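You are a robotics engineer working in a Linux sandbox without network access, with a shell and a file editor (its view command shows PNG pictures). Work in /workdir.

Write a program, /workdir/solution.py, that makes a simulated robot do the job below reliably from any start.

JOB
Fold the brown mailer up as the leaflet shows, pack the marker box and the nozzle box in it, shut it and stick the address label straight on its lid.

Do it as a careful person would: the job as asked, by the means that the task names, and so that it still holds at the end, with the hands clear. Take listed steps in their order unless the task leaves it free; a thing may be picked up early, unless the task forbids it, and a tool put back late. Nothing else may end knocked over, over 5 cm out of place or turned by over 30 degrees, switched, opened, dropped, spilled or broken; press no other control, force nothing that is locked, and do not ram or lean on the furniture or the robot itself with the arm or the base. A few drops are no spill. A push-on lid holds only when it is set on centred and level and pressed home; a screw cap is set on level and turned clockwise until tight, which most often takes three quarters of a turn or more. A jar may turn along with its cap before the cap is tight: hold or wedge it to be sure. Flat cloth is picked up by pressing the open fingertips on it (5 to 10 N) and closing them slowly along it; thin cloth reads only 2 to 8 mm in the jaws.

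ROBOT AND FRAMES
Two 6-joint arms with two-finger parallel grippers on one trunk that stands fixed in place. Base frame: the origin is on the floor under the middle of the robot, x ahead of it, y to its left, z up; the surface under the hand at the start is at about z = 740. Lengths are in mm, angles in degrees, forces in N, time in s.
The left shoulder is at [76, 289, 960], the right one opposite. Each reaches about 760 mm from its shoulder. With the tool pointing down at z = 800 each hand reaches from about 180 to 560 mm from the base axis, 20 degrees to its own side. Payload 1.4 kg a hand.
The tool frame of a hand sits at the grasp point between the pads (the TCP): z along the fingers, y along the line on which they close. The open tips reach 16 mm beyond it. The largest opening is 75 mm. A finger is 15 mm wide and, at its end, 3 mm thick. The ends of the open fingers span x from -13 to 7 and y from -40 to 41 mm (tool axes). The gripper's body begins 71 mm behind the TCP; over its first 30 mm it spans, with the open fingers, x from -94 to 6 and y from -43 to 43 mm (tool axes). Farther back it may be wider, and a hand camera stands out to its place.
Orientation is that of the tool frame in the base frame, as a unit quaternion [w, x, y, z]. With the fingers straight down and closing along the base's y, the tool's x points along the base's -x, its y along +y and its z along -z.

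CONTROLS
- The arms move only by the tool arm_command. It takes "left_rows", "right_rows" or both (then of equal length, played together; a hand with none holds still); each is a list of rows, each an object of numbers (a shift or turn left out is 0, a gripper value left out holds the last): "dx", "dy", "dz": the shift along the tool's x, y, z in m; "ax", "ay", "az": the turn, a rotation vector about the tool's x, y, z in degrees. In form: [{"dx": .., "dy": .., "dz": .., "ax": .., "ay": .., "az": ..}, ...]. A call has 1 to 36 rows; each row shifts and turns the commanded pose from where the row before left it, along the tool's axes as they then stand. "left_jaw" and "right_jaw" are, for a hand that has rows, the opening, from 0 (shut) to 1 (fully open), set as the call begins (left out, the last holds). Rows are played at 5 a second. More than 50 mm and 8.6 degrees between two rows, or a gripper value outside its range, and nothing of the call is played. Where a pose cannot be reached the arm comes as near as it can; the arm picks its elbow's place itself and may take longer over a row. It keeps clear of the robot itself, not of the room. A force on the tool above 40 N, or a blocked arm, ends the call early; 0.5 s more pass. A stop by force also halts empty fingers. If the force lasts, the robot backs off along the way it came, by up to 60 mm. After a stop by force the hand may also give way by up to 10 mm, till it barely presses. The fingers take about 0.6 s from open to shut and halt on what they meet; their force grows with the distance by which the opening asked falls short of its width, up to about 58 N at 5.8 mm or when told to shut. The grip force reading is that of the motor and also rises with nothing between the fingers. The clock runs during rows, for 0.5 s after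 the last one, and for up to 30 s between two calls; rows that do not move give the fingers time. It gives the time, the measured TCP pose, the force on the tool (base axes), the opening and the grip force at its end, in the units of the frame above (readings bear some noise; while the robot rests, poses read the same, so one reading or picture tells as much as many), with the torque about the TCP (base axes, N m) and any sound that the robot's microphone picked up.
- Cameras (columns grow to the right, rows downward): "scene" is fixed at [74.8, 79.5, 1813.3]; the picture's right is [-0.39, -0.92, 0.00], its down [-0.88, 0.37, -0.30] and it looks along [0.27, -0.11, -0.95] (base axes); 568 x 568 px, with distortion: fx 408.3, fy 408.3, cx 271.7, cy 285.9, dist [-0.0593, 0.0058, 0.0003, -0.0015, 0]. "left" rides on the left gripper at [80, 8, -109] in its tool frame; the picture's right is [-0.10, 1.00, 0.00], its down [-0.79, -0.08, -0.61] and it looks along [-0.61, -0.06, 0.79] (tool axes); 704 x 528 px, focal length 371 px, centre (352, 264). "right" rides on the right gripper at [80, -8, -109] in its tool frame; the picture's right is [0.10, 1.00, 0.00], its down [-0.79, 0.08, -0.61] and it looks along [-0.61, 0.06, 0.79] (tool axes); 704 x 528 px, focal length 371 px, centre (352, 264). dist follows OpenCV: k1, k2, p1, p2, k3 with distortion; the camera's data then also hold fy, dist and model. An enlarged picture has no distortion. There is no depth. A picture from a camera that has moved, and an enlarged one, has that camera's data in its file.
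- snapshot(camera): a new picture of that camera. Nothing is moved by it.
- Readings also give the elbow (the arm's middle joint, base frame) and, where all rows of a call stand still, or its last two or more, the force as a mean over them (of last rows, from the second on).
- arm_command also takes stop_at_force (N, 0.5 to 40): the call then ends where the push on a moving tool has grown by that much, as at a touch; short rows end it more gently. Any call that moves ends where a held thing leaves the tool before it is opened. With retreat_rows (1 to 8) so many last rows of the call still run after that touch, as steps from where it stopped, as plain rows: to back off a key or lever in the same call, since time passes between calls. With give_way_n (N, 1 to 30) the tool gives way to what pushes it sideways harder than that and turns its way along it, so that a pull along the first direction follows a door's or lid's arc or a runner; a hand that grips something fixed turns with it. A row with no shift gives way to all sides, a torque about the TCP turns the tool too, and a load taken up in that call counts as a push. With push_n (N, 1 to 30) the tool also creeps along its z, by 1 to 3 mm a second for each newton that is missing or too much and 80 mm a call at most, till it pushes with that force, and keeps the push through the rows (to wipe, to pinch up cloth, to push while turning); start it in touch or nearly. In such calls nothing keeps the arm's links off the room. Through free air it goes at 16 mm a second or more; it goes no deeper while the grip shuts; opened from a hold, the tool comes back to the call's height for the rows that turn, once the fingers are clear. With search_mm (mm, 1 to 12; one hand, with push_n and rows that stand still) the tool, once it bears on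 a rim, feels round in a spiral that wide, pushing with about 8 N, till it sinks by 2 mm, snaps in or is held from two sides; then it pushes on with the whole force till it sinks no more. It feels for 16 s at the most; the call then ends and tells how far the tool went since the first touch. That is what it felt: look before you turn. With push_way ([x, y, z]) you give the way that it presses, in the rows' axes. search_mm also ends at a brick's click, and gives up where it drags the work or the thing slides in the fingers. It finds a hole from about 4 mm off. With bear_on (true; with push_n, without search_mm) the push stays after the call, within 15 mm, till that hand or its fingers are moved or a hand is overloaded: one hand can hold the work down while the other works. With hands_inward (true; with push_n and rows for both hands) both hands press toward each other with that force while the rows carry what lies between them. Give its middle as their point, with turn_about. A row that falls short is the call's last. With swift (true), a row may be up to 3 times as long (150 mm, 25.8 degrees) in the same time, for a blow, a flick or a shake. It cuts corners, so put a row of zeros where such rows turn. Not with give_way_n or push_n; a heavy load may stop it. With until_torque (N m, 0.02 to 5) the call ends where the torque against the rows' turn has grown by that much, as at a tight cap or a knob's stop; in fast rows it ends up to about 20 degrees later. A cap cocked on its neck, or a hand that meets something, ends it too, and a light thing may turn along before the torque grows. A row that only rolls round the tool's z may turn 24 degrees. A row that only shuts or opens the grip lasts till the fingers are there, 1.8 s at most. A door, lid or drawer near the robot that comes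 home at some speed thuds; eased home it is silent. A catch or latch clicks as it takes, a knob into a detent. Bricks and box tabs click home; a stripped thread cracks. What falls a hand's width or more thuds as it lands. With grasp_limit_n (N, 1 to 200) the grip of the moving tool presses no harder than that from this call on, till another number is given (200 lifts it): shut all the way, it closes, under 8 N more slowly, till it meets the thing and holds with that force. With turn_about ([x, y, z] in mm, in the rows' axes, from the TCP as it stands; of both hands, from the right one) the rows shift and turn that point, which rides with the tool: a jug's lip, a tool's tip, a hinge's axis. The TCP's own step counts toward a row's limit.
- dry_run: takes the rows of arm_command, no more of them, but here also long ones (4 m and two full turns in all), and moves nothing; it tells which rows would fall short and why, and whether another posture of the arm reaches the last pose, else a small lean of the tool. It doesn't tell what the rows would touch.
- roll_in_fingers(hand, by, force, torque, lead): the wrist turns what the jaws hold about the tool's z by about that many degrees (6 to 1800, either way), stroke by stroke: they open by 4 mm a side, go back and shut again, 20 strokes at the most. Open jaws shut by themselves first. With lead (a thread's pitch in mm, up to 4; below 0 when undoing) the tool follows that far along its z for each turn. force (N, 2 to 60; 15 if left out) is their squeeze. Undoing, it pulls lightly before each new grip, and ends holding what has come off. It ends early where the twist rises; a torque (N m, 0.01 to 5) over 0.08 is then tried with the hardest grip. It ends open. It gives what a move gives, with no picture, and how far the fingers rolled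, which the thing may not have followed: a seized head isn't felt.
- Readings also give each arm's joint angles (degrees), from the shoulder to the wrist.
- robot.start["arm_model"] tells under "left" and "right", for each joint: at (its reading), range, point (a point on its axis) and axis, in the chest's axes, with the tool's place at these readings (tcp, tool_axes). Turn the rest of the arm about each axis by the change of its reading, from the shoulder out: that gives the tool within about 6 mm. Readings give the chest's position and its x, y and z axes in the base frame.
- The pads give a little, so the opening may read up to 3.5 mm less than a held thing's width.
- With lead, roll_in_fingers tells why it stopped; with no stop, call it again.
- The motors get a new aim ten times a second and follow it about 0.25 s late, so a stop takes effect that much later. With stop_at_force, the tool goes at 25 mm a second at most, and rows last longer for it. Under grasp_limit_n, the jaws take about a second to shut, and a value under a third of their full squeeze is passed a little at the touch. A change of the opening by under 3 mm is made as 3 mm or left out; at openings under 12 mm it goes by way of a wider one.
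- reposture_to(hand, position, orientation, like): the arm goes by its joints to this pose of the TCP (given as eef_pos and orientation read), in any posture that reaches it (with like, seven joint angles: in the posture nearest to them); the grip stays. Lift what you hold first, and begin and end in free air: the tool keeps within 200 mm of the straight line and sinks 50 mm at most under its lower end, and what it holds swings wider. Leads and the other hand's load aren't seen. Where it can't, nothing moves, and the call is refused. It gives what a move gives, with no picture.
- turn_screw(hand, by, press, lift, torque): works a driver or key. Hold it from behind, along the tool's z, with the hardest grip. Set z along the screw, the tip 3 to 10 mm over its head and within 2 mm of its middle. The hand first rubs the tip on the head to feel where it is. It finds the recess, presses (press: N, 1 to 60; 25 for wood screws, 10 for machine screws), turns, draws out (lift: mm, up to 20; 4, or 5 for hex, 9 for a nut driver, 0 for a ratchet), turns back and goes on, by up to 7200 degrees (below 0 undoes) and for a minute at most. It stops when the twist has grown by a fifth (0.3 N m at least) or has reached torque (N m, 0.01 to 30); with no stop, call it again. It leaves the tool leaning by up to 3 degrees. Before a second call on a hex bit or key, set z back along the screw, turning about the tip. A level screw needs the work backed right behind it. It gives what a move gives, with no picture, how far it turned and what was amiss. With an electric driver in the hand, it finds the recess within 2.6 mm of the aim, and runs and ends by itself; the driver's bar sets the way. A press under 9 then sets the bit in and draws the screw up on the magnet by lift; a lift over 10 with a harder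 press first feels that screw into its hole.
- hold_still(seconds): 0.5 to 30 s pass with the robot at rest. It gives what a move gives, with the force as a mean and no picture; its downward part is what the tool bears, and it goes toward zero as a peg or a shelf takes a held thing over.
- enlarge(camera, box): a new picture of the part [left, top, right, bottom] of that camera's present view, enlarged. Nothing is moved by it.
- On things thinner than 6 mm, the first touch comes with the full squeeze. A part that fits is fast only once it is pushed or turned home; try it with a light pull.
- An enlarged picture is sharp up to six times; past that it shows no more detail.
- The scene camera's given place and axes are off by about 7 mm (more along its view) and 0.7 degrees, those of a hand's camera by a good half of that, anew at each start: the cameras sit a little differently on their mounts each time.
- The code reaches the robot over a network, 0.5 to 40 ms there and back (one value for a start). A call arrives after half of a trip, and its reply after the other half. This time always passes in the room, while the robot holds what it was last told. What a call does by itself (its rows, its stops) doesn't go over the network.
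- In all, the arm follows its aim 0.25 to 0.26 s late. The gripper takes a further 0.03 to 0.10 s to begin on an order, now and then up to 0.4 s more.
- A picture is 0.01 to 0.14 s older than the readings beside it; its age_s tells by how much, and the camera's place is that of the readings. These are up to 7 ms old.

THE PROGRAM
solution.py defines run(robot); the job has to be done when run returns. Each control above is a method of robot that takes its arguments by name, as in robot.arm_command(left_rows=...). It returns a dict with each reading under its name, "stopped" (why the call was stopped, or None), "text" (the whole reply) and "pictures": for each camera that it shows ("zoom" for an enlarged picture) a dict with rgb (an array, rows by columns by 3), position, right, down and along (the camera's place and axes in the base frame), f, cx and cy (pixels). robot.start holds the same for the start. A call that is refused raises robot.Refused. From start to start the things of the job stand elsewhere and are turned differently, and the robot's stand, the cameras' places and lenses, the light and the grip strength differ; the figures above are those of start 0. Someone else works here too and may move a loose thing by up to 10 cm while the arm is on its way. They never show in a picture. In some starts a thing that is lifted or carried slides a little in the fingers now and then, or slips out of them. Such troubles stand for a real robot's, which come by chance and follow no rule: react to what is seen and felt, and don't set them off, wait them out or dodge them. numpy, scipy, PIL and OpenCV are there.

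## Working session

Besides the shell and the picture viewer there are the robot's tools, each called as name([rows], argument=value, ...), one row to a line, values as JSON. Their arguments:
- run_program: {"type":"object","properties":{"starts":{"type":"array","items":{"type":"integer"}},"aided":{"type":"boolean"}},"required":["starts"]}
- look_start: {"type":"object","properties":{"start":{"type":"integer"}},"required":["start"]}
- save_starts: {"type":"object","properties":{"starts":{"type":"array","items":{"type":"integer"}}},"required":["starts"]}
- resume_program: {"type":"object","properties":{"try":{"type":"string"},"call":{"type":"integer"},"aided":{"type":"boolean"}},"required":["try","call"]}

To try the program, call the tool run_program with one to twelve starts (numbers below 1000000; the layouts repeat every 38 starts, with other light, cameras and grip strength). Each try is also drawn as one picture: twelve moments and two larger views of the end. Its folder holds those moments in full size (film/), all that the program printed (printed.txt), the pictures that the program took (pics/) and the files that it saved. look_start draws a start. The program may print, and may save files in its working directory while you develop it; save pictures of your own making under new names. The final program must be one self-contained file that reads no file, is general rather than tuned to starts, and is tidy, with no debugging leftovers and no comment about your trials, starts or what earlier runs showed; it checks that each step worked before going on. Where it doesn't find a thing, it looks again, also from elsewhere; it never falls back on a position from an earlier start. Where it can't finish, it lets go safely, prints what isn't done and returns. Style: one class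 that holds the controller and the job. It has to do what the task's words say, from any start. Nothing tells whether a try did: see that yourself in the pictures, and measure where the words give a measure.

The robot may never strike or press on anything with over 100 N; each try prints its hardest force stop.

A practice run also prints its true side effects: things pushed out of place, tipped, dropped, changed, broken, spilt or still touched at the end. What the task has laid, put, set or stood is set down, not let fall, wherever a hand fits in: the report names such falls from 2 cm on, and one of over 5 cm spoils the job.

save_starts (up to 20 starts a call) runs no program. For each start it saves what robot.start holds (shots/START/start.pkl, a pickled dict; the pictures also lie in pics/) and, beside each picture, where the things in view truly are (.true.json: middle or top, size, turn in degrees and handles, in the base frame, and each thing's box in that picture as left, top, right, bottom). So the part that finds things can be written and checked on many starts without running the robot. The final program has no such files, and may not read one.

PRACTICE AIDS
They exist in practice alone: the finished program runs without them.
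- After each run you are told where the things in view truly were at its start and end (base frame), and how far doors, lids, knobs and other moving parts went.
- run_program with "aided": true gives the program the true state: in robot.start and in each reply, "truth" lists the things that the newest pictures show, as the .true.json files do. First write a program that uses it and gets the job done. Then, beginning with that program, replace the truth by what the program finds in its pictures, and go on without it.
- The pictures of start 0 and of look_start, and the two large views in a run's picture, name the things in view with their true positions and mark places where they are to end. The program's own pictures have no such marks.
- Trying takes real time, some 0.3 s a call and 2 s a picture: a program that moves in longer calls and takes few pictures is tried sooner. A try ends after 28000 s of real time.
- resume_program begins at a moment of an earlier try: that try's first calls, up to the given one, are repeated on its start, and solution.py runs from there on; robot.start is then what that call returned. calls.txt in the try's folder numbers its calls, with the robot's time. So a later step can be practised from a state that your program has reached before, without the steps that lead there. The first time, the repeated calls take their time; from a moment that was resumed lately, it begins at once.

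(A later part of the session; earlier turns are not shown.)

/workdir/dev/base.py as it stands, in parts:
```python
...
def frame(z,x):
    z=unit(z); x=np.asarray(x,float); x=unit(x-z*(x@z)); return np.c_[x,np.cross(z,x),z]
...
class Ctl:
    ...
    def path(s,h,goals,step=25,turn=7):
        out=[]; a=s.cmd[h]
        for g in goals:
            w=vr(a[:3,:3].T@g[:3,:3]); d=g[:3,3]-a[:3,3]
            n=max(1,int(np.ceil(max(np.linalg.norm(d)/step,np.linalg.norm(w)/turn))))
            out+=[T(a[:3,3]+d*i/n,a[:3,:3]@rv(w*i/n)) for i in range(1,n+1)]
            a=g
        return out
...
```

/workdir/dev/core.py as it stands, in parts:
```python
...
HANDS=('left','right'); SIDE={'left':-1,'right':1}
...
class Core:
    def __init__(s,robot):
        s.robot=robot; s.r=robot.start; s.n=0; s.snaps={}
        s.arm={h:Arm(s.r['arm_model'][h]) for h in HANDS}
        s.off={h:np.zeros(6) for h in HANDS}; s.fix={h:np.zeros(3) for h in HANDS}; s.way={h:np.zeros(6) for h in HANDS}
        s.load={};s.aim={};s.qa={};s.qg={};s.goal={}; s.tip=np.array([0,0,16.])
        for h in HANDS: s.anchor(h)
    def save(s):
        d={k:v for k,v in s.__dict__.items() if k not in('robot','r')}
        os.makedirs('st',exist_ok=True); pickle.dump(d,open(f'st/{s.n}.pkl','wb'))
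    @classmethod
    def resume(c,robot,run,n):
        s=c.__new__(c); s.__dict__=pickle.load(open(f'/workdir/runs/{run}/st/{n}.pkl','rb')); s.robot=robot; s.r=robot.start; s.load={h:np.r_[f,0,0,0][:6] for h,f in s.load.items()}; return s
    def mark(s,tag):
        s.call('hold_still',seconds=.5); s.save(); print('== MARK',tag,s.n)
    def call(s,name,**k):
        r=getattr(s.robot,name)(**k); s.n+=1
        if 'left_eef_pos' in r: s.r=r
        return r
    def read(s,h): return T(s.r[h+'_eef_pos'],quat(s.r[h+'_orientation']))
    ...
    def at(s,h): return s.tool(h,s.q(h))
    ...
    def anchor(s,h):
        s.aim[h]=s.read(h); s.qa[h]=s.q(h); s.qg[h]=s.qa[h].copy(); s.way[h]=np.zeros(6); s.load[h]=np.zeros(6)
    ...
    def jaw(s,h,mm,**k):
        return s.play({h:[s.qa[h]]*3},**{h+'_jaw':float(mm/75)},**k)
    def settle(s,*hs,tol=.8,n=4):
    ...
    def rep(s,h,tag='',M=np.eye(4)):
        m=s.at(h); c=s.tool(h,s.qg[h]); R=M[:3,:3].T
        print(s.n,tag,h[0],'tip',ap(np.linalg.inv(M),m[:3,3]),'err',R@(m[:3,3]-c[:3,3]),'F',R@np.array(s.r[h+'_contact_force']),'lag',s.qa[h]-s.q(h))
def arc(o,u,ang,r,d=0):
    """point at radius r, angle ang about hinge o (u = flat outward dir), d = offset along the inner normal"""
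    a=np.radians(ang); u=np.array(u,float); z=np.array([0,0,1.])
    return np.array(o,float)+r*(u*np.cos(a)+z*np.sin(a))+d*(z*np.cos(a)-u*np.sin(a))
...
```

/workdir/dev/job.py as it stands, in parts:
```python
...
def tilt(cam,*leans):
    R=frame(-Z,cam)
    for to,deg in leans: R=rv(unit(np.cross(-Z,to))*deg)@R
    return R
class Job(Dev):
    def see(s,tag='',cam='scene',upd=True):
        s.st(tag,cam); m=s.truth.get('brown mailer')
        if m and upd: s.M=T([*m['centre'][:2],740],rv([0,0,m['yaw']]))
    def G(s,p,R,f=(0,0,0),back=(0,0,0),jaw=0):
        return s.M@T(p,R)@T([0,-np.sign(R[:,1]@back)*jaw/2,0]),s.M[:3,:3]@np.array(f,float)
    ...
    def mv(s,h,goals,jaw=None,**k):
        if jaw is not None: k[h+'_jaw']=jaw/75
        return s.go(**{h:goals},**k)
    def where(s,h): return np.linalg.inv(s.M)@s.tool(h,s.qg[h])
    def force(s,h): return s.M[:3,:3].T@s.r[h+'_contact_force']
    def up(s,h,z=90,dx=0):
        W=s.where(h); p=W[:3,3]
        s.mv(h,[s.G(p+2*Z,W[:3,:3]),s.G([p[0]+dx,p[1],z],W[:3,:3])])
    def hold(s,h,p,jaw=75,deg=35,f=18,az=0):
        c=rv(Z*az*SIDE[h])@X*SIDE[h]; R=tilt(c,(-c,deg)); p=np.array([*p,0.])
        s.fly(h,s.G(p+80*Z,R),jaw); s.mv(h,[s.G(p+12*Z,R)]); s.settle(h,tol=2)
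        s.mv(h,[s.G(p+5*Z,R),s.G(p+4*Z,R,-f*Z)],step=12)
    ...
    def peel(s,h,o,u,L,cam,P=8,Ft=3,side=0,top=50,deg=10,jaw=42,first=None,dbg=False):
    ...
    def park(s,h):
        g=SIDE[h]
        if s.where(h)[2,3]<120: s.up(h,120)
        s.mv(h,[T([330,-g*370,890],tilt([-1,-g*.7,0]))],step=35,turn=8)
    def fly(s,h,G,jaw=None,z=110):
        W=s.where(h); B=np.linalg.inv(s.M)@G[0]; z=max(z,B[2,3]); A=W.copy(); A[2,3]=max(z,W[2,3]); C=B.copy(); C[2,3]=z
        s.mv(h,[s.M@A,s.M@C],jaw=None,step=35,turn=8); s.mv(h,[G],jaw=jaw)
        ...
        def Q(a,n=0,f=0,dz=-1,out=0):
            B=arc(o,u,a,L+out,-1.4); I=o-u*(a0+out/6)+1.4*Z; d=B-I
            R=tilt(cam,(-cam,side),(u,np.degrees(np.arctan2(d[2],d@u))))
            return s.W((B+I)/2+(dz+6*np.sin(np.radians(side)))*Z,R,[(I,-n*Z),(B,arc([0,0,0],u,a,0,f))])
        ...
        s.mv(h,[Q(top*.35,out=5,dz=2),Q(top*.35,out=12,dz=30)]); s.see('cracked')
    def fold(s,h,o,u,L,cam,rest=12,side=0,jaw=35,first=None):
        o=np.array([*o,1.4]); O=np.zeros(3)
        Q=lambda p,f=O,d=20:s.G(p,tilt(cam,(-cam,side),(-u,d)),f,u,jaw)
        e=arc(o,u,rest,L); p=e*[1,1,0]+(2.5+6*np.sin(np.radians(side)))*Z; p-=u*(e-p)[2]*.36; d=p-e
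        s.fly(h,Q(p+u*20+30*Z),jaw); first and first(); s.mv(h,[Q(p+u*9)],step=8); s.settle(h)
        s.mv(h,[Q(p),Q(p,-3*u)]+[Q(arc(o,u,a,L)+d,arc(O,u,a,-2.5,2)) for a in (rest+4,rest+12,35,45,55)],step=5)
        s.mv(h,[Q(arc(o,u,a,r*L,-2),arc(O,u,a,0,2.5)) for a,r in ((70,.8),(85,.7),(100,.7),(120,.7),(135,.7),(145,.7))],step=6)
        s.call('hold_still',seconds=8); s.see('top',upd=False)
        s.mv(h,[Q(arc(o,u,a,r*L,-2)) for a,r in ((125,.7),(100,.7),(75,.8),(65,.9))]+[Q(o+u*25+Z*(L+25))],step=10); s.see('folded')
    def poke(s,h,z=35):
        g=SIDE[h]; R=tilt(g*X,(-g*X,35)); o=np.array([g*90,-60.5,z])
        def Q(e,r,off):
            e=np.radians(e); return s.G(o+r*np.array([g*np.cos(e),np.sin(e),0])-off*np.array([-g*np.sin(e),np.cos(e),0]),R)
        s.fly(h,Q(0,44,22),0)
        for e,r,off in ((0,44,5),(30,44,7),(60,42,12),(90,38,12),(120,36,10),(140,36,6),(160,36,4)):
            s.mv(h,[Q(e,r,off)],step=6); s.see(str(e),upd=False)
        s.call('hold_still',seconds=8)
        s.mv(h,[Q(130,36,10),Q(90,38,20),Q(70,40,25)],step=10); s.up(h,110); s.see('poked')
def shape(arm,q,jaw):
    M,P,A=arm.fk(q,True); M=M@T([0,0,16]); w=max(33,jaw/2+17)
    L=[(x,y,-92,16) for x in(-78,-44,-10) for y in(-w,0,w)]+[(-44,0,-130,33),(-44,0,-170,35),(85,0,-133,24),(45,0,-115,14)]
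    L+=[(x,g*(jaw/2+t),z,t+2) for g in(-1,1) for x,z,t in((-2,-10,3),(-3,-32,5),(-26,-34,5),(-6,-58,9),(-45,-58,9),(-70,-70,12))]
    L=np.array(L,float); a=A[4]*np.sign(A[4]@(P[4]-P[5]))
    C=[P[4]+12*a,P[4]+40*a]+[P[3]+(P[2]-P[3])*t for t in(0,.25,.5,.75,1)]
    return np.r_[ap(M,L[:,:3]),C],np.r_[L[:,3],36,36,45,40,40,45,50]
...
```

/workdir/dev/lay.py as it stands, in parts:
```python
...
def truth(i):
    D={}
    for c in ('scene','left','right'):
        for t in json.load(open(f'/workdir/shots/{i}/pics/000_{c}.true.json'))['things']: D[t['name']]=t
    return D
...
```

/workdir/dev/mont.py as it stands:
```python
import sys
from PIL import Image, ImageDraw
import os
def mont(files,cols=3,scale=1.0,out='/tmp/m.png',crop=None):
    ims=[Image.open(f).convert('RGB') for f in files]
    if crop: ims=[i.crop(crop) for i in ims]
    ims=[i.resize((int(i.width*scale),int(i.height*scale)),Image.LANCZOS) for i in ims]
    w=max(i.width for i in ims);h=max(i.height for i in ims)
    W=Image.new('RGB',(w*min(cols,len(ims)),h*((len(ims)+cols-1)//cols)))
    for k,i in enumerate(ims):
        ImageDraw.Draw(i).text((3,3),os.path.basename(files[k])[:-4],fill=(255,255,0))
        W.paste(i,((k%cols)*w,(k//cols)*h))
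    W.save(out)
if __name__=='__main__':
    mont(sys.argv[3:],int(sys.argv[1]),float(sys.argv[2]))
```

resume_program(try="032_start35", call=111, aided=true)

```text
start 35: the program ran to its end; ended at 253 s after 53 calls; force stops 0; side effects: parcel is still touched; picture: runs/033_start35/film.png
truly, at the start (base frame, mm): brown mailer middle [408.0, -31.0, 741.0], turned -90.0 degrees; marker box middle [412.0, 330.0, 758.0], turned 32.0 degrees; brown mailer inside top [412.0, -31.0, 743.0], turned -90.0 degrees; nozzle box middle [483.0, 375.0, 758.0], turned 32.0 degrees; address label middle [463.0, -379.0, 815.0], turned -95.0 degrees; brown mailer right front ear middle [321.0, -147.0, 741.0], turned to -0.0 degrees (shut 90.0, open 0.0); brown mailer front wall middle [319.0, -32.0, 741.0], turned to 0.0 degrees (shut 90.0, open 0.0); brown mailer right outer wall middle [408.0, -157.0, 741.0], turned to -0.0 degrees (shut 90.0, open 0.0); brown mailer right wall top middle [409.0, -193.0, 741.0], turned to 0.0 degrees (shut 90.0, open 0.0); brown mailer right inner wall middle [409.0, -228.0, 741.0], turned to 0.0 degrees (shut 90.0, open 0.0); brown mailer left front ear middle [320.0, 83.0, 741.0], turned to -0.0 degrees (shut 90.0, open 0.0); brown mailer left wall top middle [407.0, 131.0, 741.0], turned to 0.0 degrees (shut 90.0, open 0.0); brown mailer left inner wall middle [407.0, 166.0, 741.0], turned to 0.0 degrees (shut 90.0, open 0.0); brown mailer left outer wall middle [407.0, 95.0, 741.0], turned to -0.0 degrees (shut 90.0, open 0.0); brown mailer right back ear middle [496.0, -146.0, 741.0], turned to 0.0 degrees (shut 90.0, open 0.0); brown mailer back wall middle [497.0, -31.0, 741.0], turned to -0.0 degrees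 (shut 90.0, open 0.0)
truly, at the end (base frame, mm): brown mailer middle [386.0, -27.0, 741.0], turned -89.0 degrees; marker box middle [412.0, 330.0, 758.0], turned 32.0 degrees; brown mailer inside top [390.0, -26.0, 743.0], turned -89.0 degrees; nozzle box middle [483.0, 375.0, 758.0], turned 32.0 degrees; address label middle [463.0, -379.0, 815.0], turned -95.0 degrees; brown mailer back wall middle [475.0, -25.0, 741.0], turned to 0.0 degrees (shut 90.0, open 0.0); brown mailer left back ear middle [471.0, 90.0, 742.0], turned to 0.1 degrees (shut 90.0, open 0.0); brown mailer left outer wall middle [384.0, 99.0, 742.0], turned to 0.1 degrees (shut 90.0, open 0.0); brown mailer right front ear middle [308.0, -143.0, 762.0], turned to 0.0 degrees (shut 90.0, open 0.0); brown mailer front wall middle [305.0, -28.0, 763.0], turned to 41.7 degrees (shut 90.0, open 0.0); brown mailer right back ear middle [475.0, -117.0, 767.0], turned to 85.9 degrees (shut 90.0, open 0.0); brown mailer right outer wall middle [388.0, -153.0, 742.0], turned to 0.0 degrees (shut 90.0, open 0.0); brown mailer right wall top middle [388.0, -188.0, 742.0], turned to -0.0 degrees (shut 90.0, open 0.0); brown mailer left wall top middle [383.0, 135.0, 742.0], turned to -0.0 degrees (shut 90.0, open 0.0); brown mailer right inner wall middle [389.0, -224.0, 742.0], turned to -0.0 degrees (shut 90.0, open 0.0); brown mailer left front ear middle [304.0, 87.0, 762.0], turned to 0.0 degrees (shut 90.0, open 0.0)
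truly, parts that move: brown mailer right front ear turns from 90 (shut) to 0 (open) degrees: -0 at the start, -0 to -0 on the way, 0 at the end; brown mailer front wall turns from 90 (shut) to 0 (open) degrees: 0 at the start, 0 to 75.2 on the way, 41.7 at the end; brown mailer right outer wall turns from 90 (shut) to 0 (open) degrees: -0 at the start, -0 to 0.1 on the way, 0 at the end; brown mailer right wall top turns from 90 (shut) to 0 (open) degrees: 0 at the start, 0 to 0 on the way, -0 at the end; brown mailer right inner wall turns from 90 (shut) to 0 (open) degrees: 0 at the start, 0 to 0 on the way, -0 at the end; brown mailer left front ear turns from 90 (shut) to 0 (open) degrees: -0 at the start, -0 to -0 on the way, 0 at the end; brown mailer left wall top turns from 90 (shut) to 0 (open) degrees: 0 at the start, 0 to 0 on the way, -0 at the end; brown mailer left inner wall turns from 90 (shut) to 0 (open) degrees: 0 at the start, 0 to 0 on the way, -0 at the end
121  fw=16 rbe=26 | M (array([0., 0., 1.]), -90.0, 0)
129 top fw=75 rbe=26 | M (array([1., 0., 1.]), -89.0, 0)
131 folded fw=41 rbe=26 | M (array([1., 1., 1.]), -89.0, 0)
== MARK front 132
140 top fw=41 rbe=145 | M (array([0., 0., 1.]), -89.0, 0)
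142 folded fw=41 rbe=85 | M (array([0., 0., 1.]), -89.0, 0)
== MARK ear 143
147 0 fw=41 rbe=85 | M (array([0., 0., 1.]), -89.0, 0)
149 30 fw=41 rbe=85 | M (array([0., 0., 1.]), -89.0, 0)
151 60 fw=41 rbe=85 | M (array([0., 0., 1.]), -89.0, 0)
153 90 fw=41 rbe=85 | M (array([0., 0., 1.]), -89.0, 0)
155 120 fw=41 rbe=85 | M (array([0., 0., 1.]), -89.0, 0)
157 140 fw=41 rbe=85 | M (array([0., 0., 1.]), -89.0, 0)
159 160 fw=41 rbe=85 | M (array([0., 0., 1.]), -89.0, 0)
163 poked fw=41 rbe=85 | M (array([0., 0., 1.]), -89.0, 0)
== MARK poked 164
```

```bash
cd /workdir; ls runs/033_start35/pics/*.png | head; python dev/mont.py 3 0.8 $(ls runs/033_start35/pics/*zoom.png | head -5)
```

```text
runs/033_start35/pics/150_zoom.png
runs/033_start35/pics/160_zoom.png
runs/033_start35/pics/162_zoom.png
runs/033_start35/pics/173_zoom.png
runs/033_start35/pics/175_zoom.png
runs/033_start35/pics/180_zoom.png
runs/033_start35/pics/182_zoom.png
runs/033_start35/pics/185_zoom.png
runs/033_start35/pics/187_zoom.png
runs/033_start35/pics/189_zoom.png
```

View /tmp/m.png

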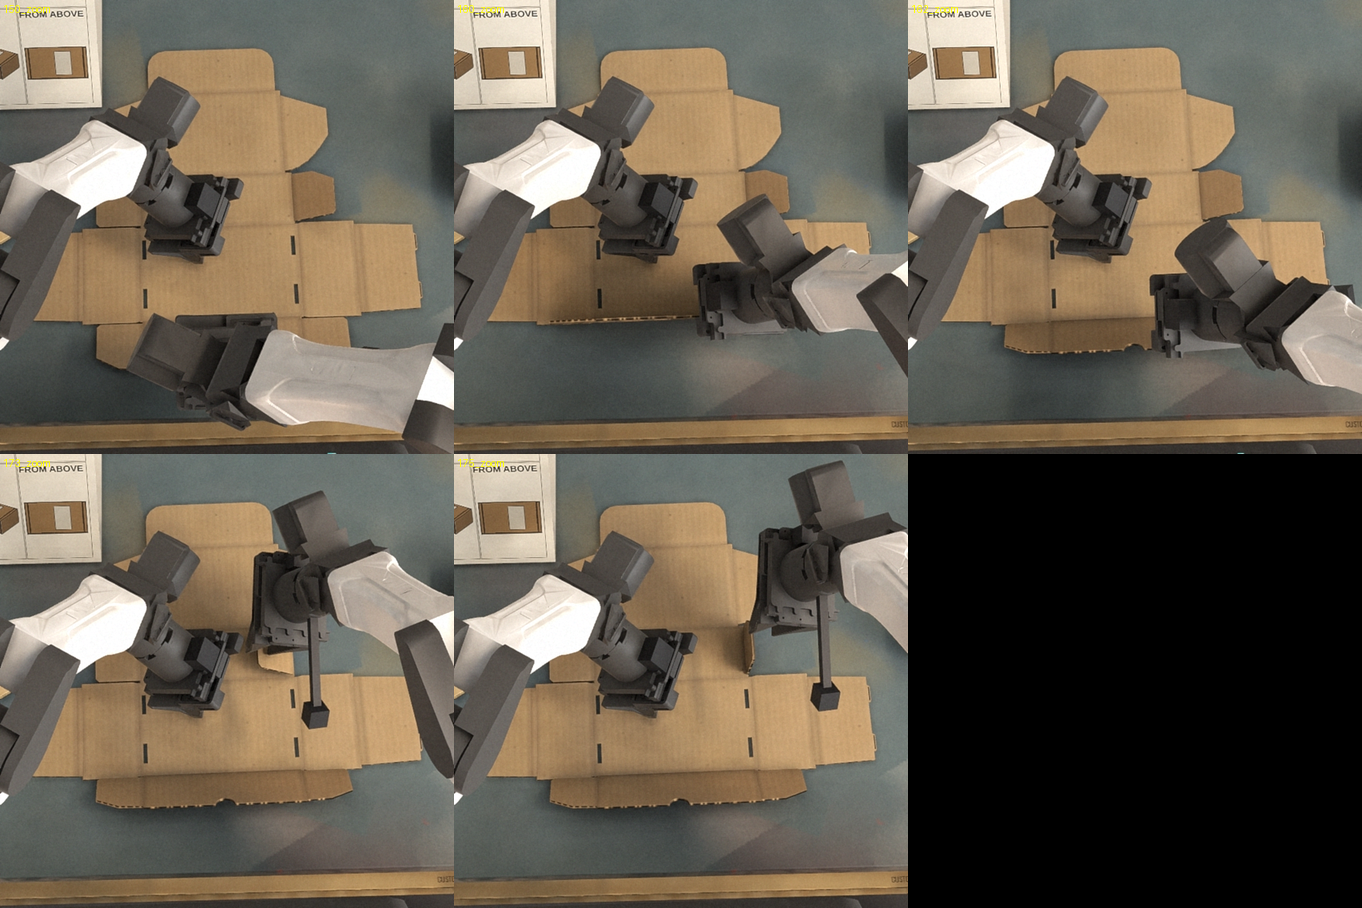

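```bash
cd /workdir; python - <<'EOF'
s=open('/workdir/dev/job.py').read()
a=s.index("        s.mv(h,[Q(arc(o,u,a,r*L,-2),arc(O,u,a,0,2.5)) for a,r in ((70"); b=s.index("        s.call('hold_still',seconds=8); s.see('top'")
s=s[:a]+'''        for a in (72,90,105,120,133,145):
            s.mv(h,[Q(arc(o,u,a,.78*L,-2),arc(O,u,a,0,F))],step=6)
            lag=(s.where(h)-np.linalg.inv(s.M)@s.at(h))[:3,3]@arc(O,u,a,0,1); print('  fold',a,round(F,1),round(lag,1),s.force(h)); F=np.clip(F+.15*lag,1,12)
'''+s[b:]
s=s.replace("jaw=35,first=None):","jaw=35,first=None,F=3):")
s=s.replace("arc(O,u,a,-2.5,2)) for a in (rest+4,rest+12,35,45,55)]","arc(O,u,a,-2.5,F*.7)) for a in np.arange(rest+4,max(60,rest+5),8)]")
open('/workdir/dev/job.py','w').write(s)
EOF
cat > solution.py <<'EOF'
import sys; sys.path.insert(0,'/workdir/dev')
from job import *
def run(robot):
    s=Job.resume(robot,'033_start35',143)
    s.fold('right',(68,-56.4),-Y,64.8,X,rest=41,side=25,jaw=25,F=5)
    s.mark('front')
    s.poke('right')
    s.mark('poked')
EOF
python dev/stub.py 35
```

```text
  fold 72 5 -43.8 [ 0.4 -0.6  0.3]
  fold 90 1.0 -7.0 [ 0.4 -0.6  0.3]
  fold 105 1.0 -4.9 [ 0.4 -0.6  0.3]
  fold 120 1.0 -2.7 [ 0.4 -0.6  0.3]
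  fold 133 1.0 -1.6 [ 0.4 -0.6  0.3]
  fold 145 1.0 -1.1 [ 0.4 -0.6  0.3]
154 top {'arms': (1, 144)}
155 folded {'arms': (15, 155)}
== MARK front 156
== MARK poked 169
end {}
```

resume_program(try="033_start35", call=143, aided=true)

```text
start 35: the program ran to its end; ended at 283 s after 40 calls; force stops 0; side effects: parcel is still touched; picture: runs/034_start35/film.png
truly, at the start (base frame, mm): brown mailer middle [408.0, -31.0, 741.0], turned -90.0 degrees; marker box middle [412.0, 330.0, 758.0], turned 32.0 degrees; brown mailer inside top [412.0, -31.0, 743.0], turned -90.0 degrees; nozzle box middle [483.0, 375.0, 758.0], turned 32.0 degrees; address label middle [463.0, -379.0, 815.0], turned -95.0 degrees; brown mailer right front ear middle [321.0, -147.0, 741.0], turned to -0.0 degrees (shut 90.0, open 0.0); brown mailer front wall middle [319.0, -32.0, 741.0], turned to 0.0 degrees (shut 90.0, open 0.0); brown mailer right outer wall middle [408.0, -157.0, 741.0], turned to -0.0 degrees (shut 90.0, open 0.0); brown mailer right wall top middle [409.0, -193.0, 741.0], turned to 0.0 degrees (shut 90.0, open 0.0); brown mailer right inner wall middle [409.0, -228.0, 741.0], turned to 0.0 degrees (shut 90.0, open 0.0); brown mailer left front ear middle [320.0, 83.0, 741.0], turned to -0.0 degrees (shut 90.0, open 0.0); brown mailer left wall top middle [407.0, 131.0, 741.0], turned to 0.0 degrees (shut 90.0, open 0.0); brown mailer left inner wall middle [407.0, 166.0, 741.0], turned to 0.0 degrees (shut 90.0, open 0.0); brown mailer left outer wall middle [407.0, 95.0, 741.0], turned to -0.0 degrees (shut 90.0, open 0.0); brown mailer right back ear middle [496.0, -146.0, 741.0], turned to 0.0 degrees (shut 90.0, open 0.0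); brown mailer back wall middle [497.0, -31.0, 741.0], turned to -0.0 degrees (shut 90.0, open 0.0)
truly, at the end (base frame, mm): brown mailer middle [447.0, -26.0, 741.0], turned -77.0 degrees; marker box middle [412.0, 330.0, 758.0], turned 32.0 degrees; brown mailer inside top [451.0, -25.0, 743.0], turned -77.0 degrees; nozzle box middle [483.0, 375.0, 758.0], turned 32.0 degrees; address label middle [463.0, -379.0, 815.0], turned -95.0 degrees; brown mailer front wall middle [368.0, -44.0, 763.0], turned to 41.8 degrees (shut 90.0, open 0.0); brown mailer left outer wall middle [419.0, 97.0, 742.0], turned to 0.0 degrees (shut 90.0, open 0.0); brown mailer left front ear middle [344.0, 69.0, 762.0], turned to 0.0 degrees (shut 90.0, open 0.0); brown mailer back wall middle [534.0, -6.0, 741.0], turned to -0.0 degrees (shut 90.0, open 0.0); brown mailer right front ear middle [394.0, -156.0, 762.0], turned to 0.0 degrees (shut 90.0, open 0.0); brown mailer right outer wall middle [475.0, -149.0, 742.0], turned to 0.0 degrees (shut 90.0, open 0.0); brown mailer right wall top middle [483.0, -184.0, 742.0], turned to -0.0 degrees (shut 90.0, open 0.0); brown mailer left wall top middle [411.0, 132.0, 742.0], turned to -0.0 degrees (shut 90.0, open 0.0); brown mailer left back ear middle [507.0, 106.0, 742.0], turned to 0.1 degrees (shut 90.0, open 0.0); brown mailer right inner wall middle [490.0, -218.0, 742.0], turned to -0.0 degrees (shut 90.0, open 0.0); brown mailer right back ear middle [553.0, -96.0, 767.0], turned to 85.7 degrees (shut 90.0, open 0.0)
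truly, parts that move: brown mailer right front ear turns from 90 (shut) to 0 (open) degrees: -0 at the start, -0 to -0 on the way, 0 at the end; brown mailer front wall turns from 90 (shut) to 0 (open) degrees: 0 at the start, 0 to 75.2 on the way, 41.8 at the end; brown mailer right outer wall turns from 90 (shut) to 0 (open) degrees: -0 at the start, -0 to 0.1 on the way, 0 at the end; brown mailer right wall top turns from 90 (shut) to 0 (open) degrees: 0 at the start, 0 to 0 on the way, -0 at the end; brown mailer right inner wall turns from 90 (shut) to 0 (open) degrees: 0 at the start, 0 to 0 on the way, -0 at the end; brown mailer left front ear turns from 90 (shut) to 0 (open) degrees: -0 at the start, -0 to -0 on the way, 0 at the end; brown mailer left wall top turns from 90 (shut) to 0 (open) degrees: 0 at the start, 0 to 0 on the way, -0 at the end; brown mailer left inner wall turns from 90 (shut) to 0 (open) degrees: 0 at the start, 0 to 0 on the way, -0 at the end
  >> 151 stopped in row 5 (right hand): the held thing left the tool; the commanded pose is now the measured one
  fold 72 5 -20.1 [ 0.4 -2.4 -2.8]
  fold 90 2.0 -3.1 [ 1.7 -3.5 -1.1]
  fold 105 1.5 1.4 [ 1.9 -5.2  0.8]
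  fold 120 1.7 1.2 [ 1.5 -4.2  0.5]
  fold 133 1.9 -1.4 [ 0.9 -3.1  0.9]
  fold 145 1.7 -0.6 [ 1.9 -3.3  2.2]
159 top fw=48 rbe=85 | M (array([ 0., 61.,  2.]), -77.0, 0)
161 folded fw=41 rbe=85 | M (array([ 0., 61.,  2.]), -77.0, 0)
== MARK front 162
166 0 fw=41 rbe=85 | M (array([0., 0., 2.]), -77.0, 0)
168 30 fw=41 rbe=85 | M (array([0., 0., 2.]), -77.0, 0)
170 60 fw=41 rbe=85 | M (array([0., 0., 1.]), -77.0, 0)
172 90 fw=41 rbe=85 | M (array([0., 0., 1.]), -77.0, 0)
174 120 fw=41 rbe=85 | M (array([0., 0., 1.]), -77.0, 0)
176 140 fw=41 rbe=85 | M (array([0., 0., 1.]), -77.0, 0)
178 160 fw=41 rbe=85 | M (array([0., 0., 1.]), -77.0, 0)
182 poked fw=41 rbe=85 | M (array([0., 0., 1.]), -77.0, 0)
== MARK poked 183
```

```bash
cd /workdir
python - <<'EOF'
s=open('/workdir/dev/job.py').read()
a=s.index("    def fold("); b=s.index("    def poke(")
s=s[:a]+'''    def fold(s,h,o,u,L,cam,rest=12,side=0,first=None,F=3,deg=(20,30),top=145,deep=13):
        o=np.array([*o,1.4]); O=np.zeros(3); low=2.5+6*np.sin(np.radians(side))
        Q=lambda p,f=O,a=0:s.G(p,tilt(cam,(-cam,side),(-u,np.interp(a,(30,90),deg))),f)
        def P(a):
            b=max(a,85-deg[0]); p=arc(o,u,a,L)+arc(O,u,b,-deep,-4); p[2]=max(p[2],low); return p
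        s.fly(h,Q(P(rest)+u*28+30*Z),0); first and first(); s.mv(h,[Q(P(rest)+u*12)],step=8); s.settle(h,tol=1.5)
        s.mv(h,[Q(P(rest)),Q(P(rest),-3*u)]+[Q(P(a),arc(O,u,a,-np.interp(a,(20,60),(F,0)),F*.8),a) for a in np.arange(rest+4,max(60,rest+5),8)],step=5)
        for a in np.linspace(72,top,int((top-72)/15)+2):
            s.mv(h,[Q(P(a),arc(O,u,a,0,F),a)],step=6)
            lag=(s.where(h)-np.linalg.inv(s.M)@s.at(h))[:3,3]@arc(O,u,a,0,1); print('  fold',a.round(),round(F,1),round(lag,1),s.force(h)); F=np.clip(F+.15*lag,1,12)
        s.call('hold_still',seconds=8); s.see('top',upd=False)
        end=.6*top-20; s.mv(h,[Q(P(a),arc(O,u,a,0,F*(a-end)/(top-end)),a) for a in np.linspace(top,end,6)[1:]]+[Q(P(end)+u*5+Z*35,O,end)],step=10); s.see('folded')
'''+s[b:]
open('/workdir/dev/job.py','w').write(s)
s=open('/workdir/dev/core.py').read()
s=s.replace("""                for h in HANDS: s.anchor(h)
                break
""","""                for h in HANDS: s.anchor(h)
                if not k.get('stop_at_force'): raise RuntimeError('stopped')
                break
""")
open('/workdir/dev/core.py','w').write(s)
EOF
cat > solution.py <<'EOF'
import sys; sys.path.insert(0,'/workdir/dev')
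from job import *
def run(robot):
    s=Job.resume(robot,'033_start35',143)
    s.up('right',150); s.mv('right',[s.M@T([130,-60,150],s.where('right')[:3,:3])])
    s.fold('right',(68,-56.4),-Y,64.8,X,rest=41,side=25,F=4.5)
    s.mark('front')
    s.poke('right')
    s.mark('poked')
EOF
python dev/stub.py 35 | grep -v fold\ 
```

```text
156 top {'arms': (14, 144), 'plat': (9, 147)}
== MARK front 158
== MARK poked 171
end {}
```

resume_program(try="033_start35", call=143, aided=true)

```text
start 35: the program ran to its end; ended at 285 s after 39 calls; force stops 0; side effects: parcel is still touched; picture: runs/035_start35/film.png
truly, at the start (base frame, mm): brown mailer middle [408.0, -31.0, 741.0], turned -90.0 degrees; marker box middle [412.0, 330.0, 758.0], turned 32.0 degrees; brown mailer inside top [412.0, -31.0, 743.0], turned -90.0 degrees; nozzle box middle [483.0, 375.0, 758.0], turned 32.0 degrees; address label middle [463.0, -379.0, 815.0], turned -95.0 degrees; brown mailer right front ear middle [321.0, -147.0, 741.0], turned to -0.0 degrees (shut 90.0, open 0.0); brown mailer front wall middle [319.0, -32.0, 741.0], turned to 0.0 degrees (shut 90.0, open 0.0); brown mailer right outer wall middle [408.0, -157.0, 741.0], turned to -0.0 degrees (shut 90.0, open 0.0); brown mailer right wall top middle [409.0, -193.0, 741.0], turned to 0.0 degrees (shut 90.0, open 0.0); brown mailer right inner wall middle [409.0, -228.0, 741.0], turned to 0.0 degrees (shut 90.0, open 0.0); brown mailer left front ear middle [320.0, 83.0, 741.0], turned to -0.0 degrees (shut 90.0, open 0.0); brown mailer left wall top middle [407.0, 131.0, 741.0], turned to 0.0 degrees (shut 90.0, open 0.0); brown mailer left inner wall middle [407.0, 166.0, 741.0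], turned to 0.0 degrees (shut 90.0, open 0.0); brown mailer left outer wall middle [407.0, 95.0, 741.0], turned to -0.0 degrees (shut 90.0, open 0.0); brown mailer right back ear middle [496.0, -146.0, 741.0], turned to 0.0 degrees (shut 90.0, open 0.0); brown mailer back wall middle [497.0, -31.0, 741.0], turned to -0.0 degrees (shut 90.0, open 0.0)
truly, at the end (base frame, mm): brown mailer middle [386.0, -26.0, 741.0], turned -89.0 degrees; marker box middle [412.0, 330.0, 758.0], turned 32.0 degrees; brown mailer inside top [390.0, -26.0, 743.0], turned -89.0 degrees; nozzle box middle [483.0, 375.0, 758.0], turned 32.0 degrees; address label middle [463.0, -379.0, 815.0], turned -95.0 degrees; brown mailer back wall middle [475.0, -25.0, 741.0], turned to 0.0 degrees (shut 90.0, open 0.0); brown mailer front wall middle [325.0, -28.0, 773.0], turned to 82.4 degrees (shut 90.0, open 0.0); brown mailer right front ear middle [328.0, -143.0, 772.0], turned to 0.4 degrees (shut 90.0, open 0.0); brown mailer left back ear middle [471.0, 90.0, 742.0], turned to 0.3 degrees (shut 90.0, open 0.0); brown mailer left outer wall middle [384.0, 100.0, 742.0], turned to 0.4 degrees (shut 90.0, open 0.0); brown mailer right back ear middle [476.0, -116.0, 767.0], turned to 85.8 degrees (shut 90.0, open 0.0); brown mailer right outer wall middle [389.0, -152.0, 742.0], turned to 0.0 degrees (shut 90.0, open 0.0); brown mailer left front ear middle [323.0, 87.0, 772.0], turned to -0.8 degrees (shut 90.0, open 0.0); brown mailer right wall top middle [389.0, -188.0, 742.0], turned to 1.1 degrees (shut 90.0, open 0.0); brown mailer left wall top middle [383.0, 135.0, 742.0], turned to -0.0 degrees (shut 90.0, open 0.0); brown mailer right inner wall middle [390.0, -223.0, 742.0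], turned to -0.0 degrees (shut 90.0, open 0.0)
truly, parts that move: brown mailer right front ear turns from 90 (shut) to 0 (open) degrees: -0 at the start, -10 to 11.9 on the way, 0.4 at the end; brown mailer front wall turns from 90 (shut) to 0 (open) degrees: 0 at the start, 0 to 139.8 on the way, 82.4 at the end; brown mailer right outer wall turns from 90 (shut) to 0 (open) degrees: -0 at the start, -1 to 0.1 on the way, 0 at the end; brown mailer right wall top turns from 90 (shut) to 0 (open) degrees: 0 at the start, 0 to 1.2 on the way, 1.1 at the end; brown mailer right inner wall turns from 90 (shut) to 0 (open) degrees: 0 at the start, 0 to 0 on the way, -0 at the end; brown mailer left front ear turns from 90 (shut) to 0 (open) degrees: -0 at the start, -10 to -0 on the way, -0.8 at the end; brown mailer left wall top turns from 90 (shut) to 0 (open) degrees: 0 at the start, 0 to 0 on the way, -0 at the end; brown mailer left inner wall turns from 90 (shut) to 0 (open) degrees: 0 at the start, 0 to 0 on the way, -0 at the end
  fold 72.0 4.5 -8.2 [-0.1 -3.  -3.2]
  fold 87.0 3.3 1.0 [ 0.4 -4.  -0.1]
  fold 101.0 3.4 3.3 [ 0.7 -5.3  2.6]
  fold 116.0 3.9 1.9 [ 1.  -5.4  0.7]
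  fold 130.0 4.2 1.3 [ 0.6 -4.5  2.6]
  fold 145.0 4.4 3.2 [ 1.  -6.9  6.3]
158 top fw=139 lfe=-10 rbe=85 rfe=-10 | M (array([0., 0., 1.]), -89.0, 0)
160 folded fw=82 rbe=85 | M (array([0., 0., 1.]), -89.0, 0)
== MARK front 161
165 0 fw=82 rbe=85 | M (array([0., 0., 1.]), -89.0, 0)
167 30 fw=92 rbe=85 rfe=8 | M (array([0., 0., 1.]), -89.0, 0)
169 60 fw=100 rbe=85 rfe=11 | M (array([0., 0., 1.]), -89.0, 0)
171 90 fw=103 rbe=85 rfe=11 rwt=1 | M (array([-1.,  0.,  2.]), -89.0, 0)
173 120 fw=104 rbe=85 rfe=11 rwt=1 | M (array([-1.,  0.,  2.]), -89.0, 0)
175 140 fw=104 rbe=85 rfe=10 rwt=1 | M (array([-1.,  0.,  2.]), -89.0, 0)
177 160 fw=103 rbe=85 rfe=1 rwt=1 | M (array([-1.,  0.,  1.]), -89.0, 0)
181 poked fw=82 rbe=85 rwt=1 | M (array([-1.,  0.,  1.]), -89.0, 0)
== MARK poked 182
```

```bash
cd /workdir
python - <<'EOF'
s=open('/workdir/dev/job.py').read()
a=s.index("    def poke("); b=s.index("def shape(")
s=s[:a]+'''    def twist(s,h,w0=83,top=150):
        g=SIDE[h]; O=np.zeros(3)
        def Q(e,w=86,up=0,skew=0):
            n=arc(O,-Y,w,1); d=lambda e:rv(n*g*e)@X*g
            return s.G(np.array([g*89.9,-56.4,1.4])+n*(38+up)+28*d(e),frame(-n,-d(e+skew)))
        s.fly(h,Q(0,w0,45,12),30); s.mv(h,[Q(0,w0,0,12)],step=10); s.settle(h,tol=1.5)
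        s.jaw(h,0,grasp_limit_n=25); s.mv(h,[Q(12,w0)],hold=2); print('  w',s.r[h+'_width'])
        for A in ((20,30,40),(50,60,70,80,90),(100,110,120,130,140,top)):
            s.mv(h,[Q(e) for e in A],turn=5); s.rep(h,'tw',s.M); s.see(upd=False)
        s.call('hold_still',seconds=8)
        s.mv(h,[Q(e) for e in (135,120,105,90,85)]); s.jaw(h,25,grasp_limit_n=200); s.mv(h,[Q(85,86,60)]); s.see('twisted')
'''+s[b:]
open('/workdir/dev/job.py','w').write(s)
EOF
cat > solution.py <<'EOF'
import sys; sys.path.insert(0,'/workdir/dev')
from job import *
def run(robot):
    s=Job.resume(robot,'035_start35',161)
    s.up('left',40); s.hold('left',(-60,5),f=15); s.see()
    s.twist('right')
    s.mark('twisted'); s.park('right'); s.park('left')
    s.hold('right',(60,5),f=15); s.see()
    s.twist('left'); s.mark('twisted'); s.park('left')
    s.up('right',40); s.hold('right',(0,40),f=22); s.see()
    s.peel('left',(-89.9,82),-X,52.1,-Y,P=7,Ft=2,side=8,deg=14,jaw=30,top=45)
    s.fold('left',(-89.9,84),-X,52.1,-Y,rest=s.truth['left back ear']['now'] if s.truth else 22,side=12,F=2.5); s.mark('ears')
EOF
python dev/stub.py 35 | grep -v fold\ 
```

```text
166  {'table': (7, 162)}
  w 0.0
172  {'plat': (10, 167)}
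174  {'arms': (16, 174)}
178 twisted {'arms': (18, 176)}
== MARK twisted 179
  w 0.0
195  {'arms': (10, 195)}
199 twisted {'arms': (17, 197)}
== MARK twisted 200
== MARK ears 232
end {}
```

resume_program(try="035_start35", call=161, aided=true)

```text
start 35: the program crashed; ended at 324 s after 39 calls; force stops 0; side effects: parcel is still touched; parcel right front ear is still touched; picture: runs/036_start35/film.png
truly, at the start (base frame, mm): brown mailer middle [408.0, -31.0, 741.0], turned -90.0 degrees; marker box middle [412.0, 330.0, 758.0], turned 32.0 degrees; brown mailer inside top [412.0, -31.0, 743.0], turned -90.0 degrees; nozzle box middle [483.0, 375.0, 758.0], turned 32.0 degrees; address label middle [463.0, -379.0, 815.0], turned -95.0 degrees; brown mailer right front ear middle [321.0, -147.0, 741.0], turned to -0.0 degrees (shut 90.0, open 0.0); brown mailer front wall middle [319.0, -32.0, 741.0], turned to 0.0 degrees (shut 90.0, open 0.0); brown mailer right outer wall middle [408.0, -157.0, 741.0], turned to -0.0 degrees (shut 90.0, open 0.0); brown mailer right wall top middle [409.0, -193.0, 741.0], turned to 0.0 degrees (shut 90.0, open 0.0); brown mailer right inner wall middle [409.0, -228.0, 741.0], turned to 0.0 degrees (shut 90.0, open 0.0); brown mailer left front ear middle [320.0, 83.0, 741.0], turned to -0.0 degrees (shut 90.0, open 0.0); brown mailer left wall top middle [407.0, 131.0, 741.0], turned to 0.0 degrees (shut 90.0, open 0.0); brown mailer left inner wall middle [407.0, 166.0, 741.0], turned to 0.0 degrees (shut 90.0, open 0.0); brown mailer left outer wall middle [407.0, 95.0, 741.0], turned to -0.0 degrees (shut 90.0, open 0.0); brown mailer right back ear middle [496.0, -146.0, 741.0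], turned to 0.0 degrees (shut 90.0, open 0.0); brown mailer back wall middle [497.0, -31.0, 741.0], turned to -0.0 degrees (shut 90.0, open 0.0)
truly, at the end (base frame, mm): brown mailer middle [383.0, -32.0, 741.0], turned -88.0 degrees; marker box middle [412.0, 330.0, 758.0], turned 32.0 degrees; brown mailer inside top [387.0, -32.0, 743.0], turned -88.0 degrees; nozzle box middle [483.0, 375.0, 758.0], turned 32.0 degrees; address label middle [463.0, -379.0, 815.0], turned -95.0 degrees; brown mailer right outer wall middle [388.0, -158.0, 742.0], turned to 0.5 degrees (shut 90.0, open 0.0); brown mailer right front ear middle [337.0, -142.0, 776.0], turned to 42.5 degrees (shut 90.0, open 0.0); brown mailer right back ear middle [474.0, -120.0, 767.0], turned to 85.7 degrees (shut 90.0, open 0.0); brown mailer front wall middle [317.0, -34.0, 772.0], turned to 71.3 degrees (shut 90.0, open 0.0); brown mailer right wall top middle [389.0, -194.0, 742.0], turned to -0.0 degrees (shut 90.0, open 0.0); brown mailer back wall middle [473.0, -29.0, 742.0], turned to 0.0 degrees (shut 90.0, open 0.0); brown mailer right inner wall middle [391.0, -229.0, 742.0], turned to -0.0 degrees (shut 90.0, open 0.0); brown mailer right lid wing middle [564.0, -131.0, 742.0], turned to 0.5 degrees (shut 90.0, open 0.0); brown mailer lid middle [560.0, -25.0, 742.0], turned to -0.0 degrees (shut 90.0, open 0.0); brown mailer left outer wall middle [379.0, 94.0, 742.0], turned to 0.2 degrees (shut 90.0, open 0.0); brown mailer left front ear middle [313.0, 81.0, 771.0], turned to -0.8 degrees (shut 90.0, open 0.0)
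truly, parts that move: brown mailer right front ear turns from 90 (shut) to 0 (open) degrees: -0 at the start, -10 to 149.8 on the way, 42.5 at the end; brown mailer front wall turns from 90 (shut) to 0 (open) degrees: 0 at the start, 0 to 139.8 on the way, 71.3 at the end; brown mailer right outer wall turns from 90 (shut) to 0 (open) degrees: -0 at the start, -0 to 0.6 on the way, 0.5 at the end; brown mailer right wall top turns from 90 (shut) to 0 (open) degrees: 0 at the start, 0 to 0 on the way, -0 at the end; brown mailer right inner wall turns from 90 (shut) to 0 (open) degrees: 0 at the start, 0 to 0 on the way, -0 at the end; brown mailer left front ear turns from 90 (shut) to 0 (open) degrees: -0 at the start, -10 to -0 on the way, -0.8 at the end; brown mailer left wall top turns from 90 (shut) to 0 (open) degrees: 0 at the start, 0 to 0 on the way, -0 at the end; brown mailer left inner wall turns from 90 (shut) to 0 (open) degrees: 0 at the start, 0 to 0 on the way, -0 at the end
169  fw=82 | M (array([0., 0., 1.]), -89.0, 0)
  w 2.3
178 tw r tip [110.1 -42.8  40.6] err [-1.2 -1.7  0.1] F [-1.7 -1.  -0.3] lag [-0.   1.3 -1.4  1.  -0.2 -1.1]
179  fw=85 rfe=39 | M (array([0., 0., 1.]), -89.0, 0)
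180 tw r tip [ 89.2 -32.5  41.5] err [-0.7 -1.4  0.2] F [ 0.8 -1.   0.9] lag [ 0.1  1.  -0.9  0.6  0.4 -1. ]
181  fw=85 rbe=85 rfe=89 | M (array([0., 0., 1.]), -89.0, 0)
182 tw r tip [ 64.1 -46.3  41.4] err [-1.5 -1.2  1.1] F [-2.6  1.6  0.5] lag [ 0.  -0.4  0.3 -0.2  0.4 -1. ]
183  fw=85 rbe=85 rfe=149 | M (array([0., 0., 1.]), -89.0, 0)
188 twisted fw=82 rbe=85 rfe=85 | M (array([0., 0., 1.]), -89.0, 0)
== MARK twisted 189
200  fw=71 rbe=85 rfe=42 | M (array([ 5., -3.,  1.]), -88.0, 0)
Traceback (most recent call last):
  File "solution.py", line 9, in run
    s.twist('left'); s.mark('twisted'); s.park('left')
    ~~~~~~~^^^^^^^^
  File "/workdir/dev/job.py", line 82, in twist
    s.fly(h,Q(0,w0,45,12),30); s.mv(h,[Q(0,w0,0,12)],step=10); s.settle(h,tol=1.5)
    ~~~~~^^^^^^^^^^^^^^^^^^^^
  File "/workdir/dev/job.py", line 51, in fly
    s.mv(h,[s.M@A,s.M@C],jaw=None,step=35,turn=8); s.mv(h,[G],jaw=jaw)
    ~~~~^^^^^^^^^^^^^^^^^^^^^^^^^^^^^^^^^^^^^^^^^
  File "/workdir/dev/job.py", line 17, in mv
    return s.go(**{h:goals},**k)
           ~~~~^^^^^^^^^^^^^^^^^
  File "/workdir/dev/core.py", line 59, in go
    Q[h]=s.swing(h,g[0]) if free else s.line(h,g,step,turn)
                                      ~~~~~~^^^^^^^^^^^^^^^
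  File "/workdir/dev/core.py", line 43, in line
    if e>6: raise RuntimeError(f'UNREACH {h} {g[:3,3]} {e:.0f} {q}')
            ^^^^^^^^^^^^^^^^^^^^^^^^^^^^^^^^^^^^^^^^^^^^^^^^^^^^^^^^
RuntimeError: UNREACH left [312.4  83.5 850. ] 7 [ 35.3   7.  123.9  40.8  90.3 114.3]
```

```bash
cd /workdir
python - <<'EOF'
import pickle,numpy as np,json
s=pickle.load(open('/workdir/shots/35/start.pkl','rb'))
print(s.keys()); m=s['arm_model']['left']
for k,v in m.items(): print(k,v)
for t in json.load(open('/workdir/shots/5/pics/000_scene.true.json'))['things']: 
    if 'mailer' not in t['name']: print(t)
for t in json.load(open('/workdir/shots/19/pics/000_scene.true.json'))['things']: 
    if 'mailer' not in t['name']: print(t)
EOF
cat dev/geom.py | head -20
```

```text
dict_keys(['stopped', 'text', 'time', 'left_eef_pos', 'left_orientation', 'left_contact_force', 'left_wrist_torque', 'left_width', 'left_grip_force', 'left_joint angles', 'left_elbow', 'right_eef_pos', 'right_orientation', 'right_contact_force', 'right_wrist_torque', 'right_width', 'right_grip_force', 'right_joint angles', 'right_elbow', 'chest position', 'chest axes', 'pictures', 'arm_model'])
at [29.77, 13.66, 0.0, 86.27, 79.7, 89.57, 29.76]
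range [[-148.0, 173.0], [-88.0, 118.0], [0.0, 0.0], [2.0, 175.0], [-88.0, 88.0], [2.0, 178.0], [-118.0, 118.0]]
point [[60.0, 300.0, -40.9], [77.3, 290.0, 0.0], [77.3, 290.0, 0.0], [131.5, 259.1, 256.5], [349.9, 134.2, 273.4], [384.6, 114.3, 199.6], [350.4, 133.6, 164.1]]
axis [[0.0, 0.0, -1.0], [0.4965, 0.8681, 0.0], [0.0, 0.0, 0.0], [0.4965, 0.8681, 0.0], [0.4965, 0.8681, 0.0], [0.868, -0.4965, 0.0065], [-0.0019, 0.0098, 1.0]]
slides [False, False, False, False, False, False, False]
tcp [306.7, 132.3, 33.0]
tool_axes [[-1.0, 0.0001, -0.0019], [0.0001, 1.0, -0.0098], [0.0019, -0.0098, -1.0]]
{'name': 'marker box', 'centre': [281.0, 346.0, 758.0], 'size': [48.0, 135.0, 20.0], 'yaw': 41.0, 'tilt': 0, 'foot_top_z': [748.0, 768.0], 'box': [141, 280, 177, 317]}
{'name': 'nozzle box', 'centre': [345.0, 401.0, 758.0], 'size': [46.0, 75.0, 20.0], 'yaw': 41.0, 'tilt': 0, 'foot_top_z': [748.0, 768.0], 'box': [139, 273, 146, 286]}
{'name': 'address label', 'centre': [354.0, -411.0, 815.0], 'size': [50.0, 85.0, 0.0], 'yaw': -68.0, 'tilt': 0, 'foot_top_z': [814.0, 816.0], 'box': [426, 207, 461, 244]}
{'name': 'label feeder', 'centre': [392.0, -395.0, 777.0], 'size': [120.0, 118.0, 75.0], 'yaw': -68.0, 'tilt': 0, 'foot_top_z': [740.0, 815.0], 'box': [394, 183, 463, 248]}
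{'name': 'web order board', 'centre': [320.0, 366.0, 744.0], 'size': [170.0, 200.0, 8.0], 'yaw': 41.0, 'tilt': 0, 'foot_top_z': [740.0, 748.0], 'box': [105, 247, 194, 326]}
{'name': 'web order leaflet', 'centre': [646.0, 322.0, 873.0], 'size': [420.0, 193.0, 265.0], 'yaw': -90.0, 'tilt': 0, 'foot_top_z': [740.0, 1005.0], 'box': [18, 83, 230, 219]}
{'name': 'marker box', 'centre': [412.0, 367.0, 758.0], 'size': [48.0, 135.0, 20.0], 'yaw': 103.0, 'tilt': 0, 'foot_top_z': [748.0, 768.0], 'box': [153, 205, 205, 245]}
{'name': 'nozzle box', 'centre': [392.0, 449.0, 758.0], 'size': [46.0, 75.0, 20.0], 'yaw': 103.0, 'tilt': 0, 'foot_top_z': [748.0, 768.0], 'box': [137, 195, 172, 222]}
{'name': 'address label', 'centre': [483.0, -347.0, 815.0], 'size': [50.0, 85.0, 0.0], 'yaw': -116.0, 'tilt': 0, 'foot_top_z': [814.0, 816.0]}
{'name': 'web order board', 'centre': [412.0, 410.0, 744.0], 'size': [170.0, 200.0, 8.0], 'yaw': 103.0, 'tilt': 0, 'foot_top_z': [740.0, 748.0], 'box': [119, 186, 223, 257]}
{'name': 'label feeder', 'centre': [519.0, -365.0, 777.0], 'size': [120.0, 118.0, 75.0], 'yaw': -116.0, 'tilt': 0, 'foot_top_z': [740.0, 815.0], 'box': [414, 362, 474, 386]}
import json,numpy as np,collections
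A=collections.defaultdict(list)
for i in range(38):
    T={}
    for c in ['scene','left','right']:
        for t in json.load(open(f'shots/{i}/pics/000_{c}.true.json'))['things']: T[t['name']]=t
    m=T['brown mailer']; c=np.array(m['centre']); a=np.radians(m['yaw'])
    # refine yaw
    R=np.array([[np.cos(a),np.sin(a),0],[-np.sin(a),np.cos(a),0],[0,0,1]])
    for n,t in T.items():
        if n.startswith('brown mailer '):
            for k in('centre','pivot','top'):
                if k in t: A[n,k].append(R@(np.array(t[k])-c))
            if 'handles' in t: A[n,'h'].append(R@(np.array(t['handles'][0])-c))
            if 'axis' in t: A[n,'ax'].append(R@np.array(t['axis']))
np.set_printoptions(precision=1,suppress=True)
for n in sorted({k[0] for k in A}):
    print(n[13:],len(A[n,'centre']),*[(k,str(np.mean(A[n,k],0))) for k in('centre','pivot','h','ax','top') if A[n,k]])
```

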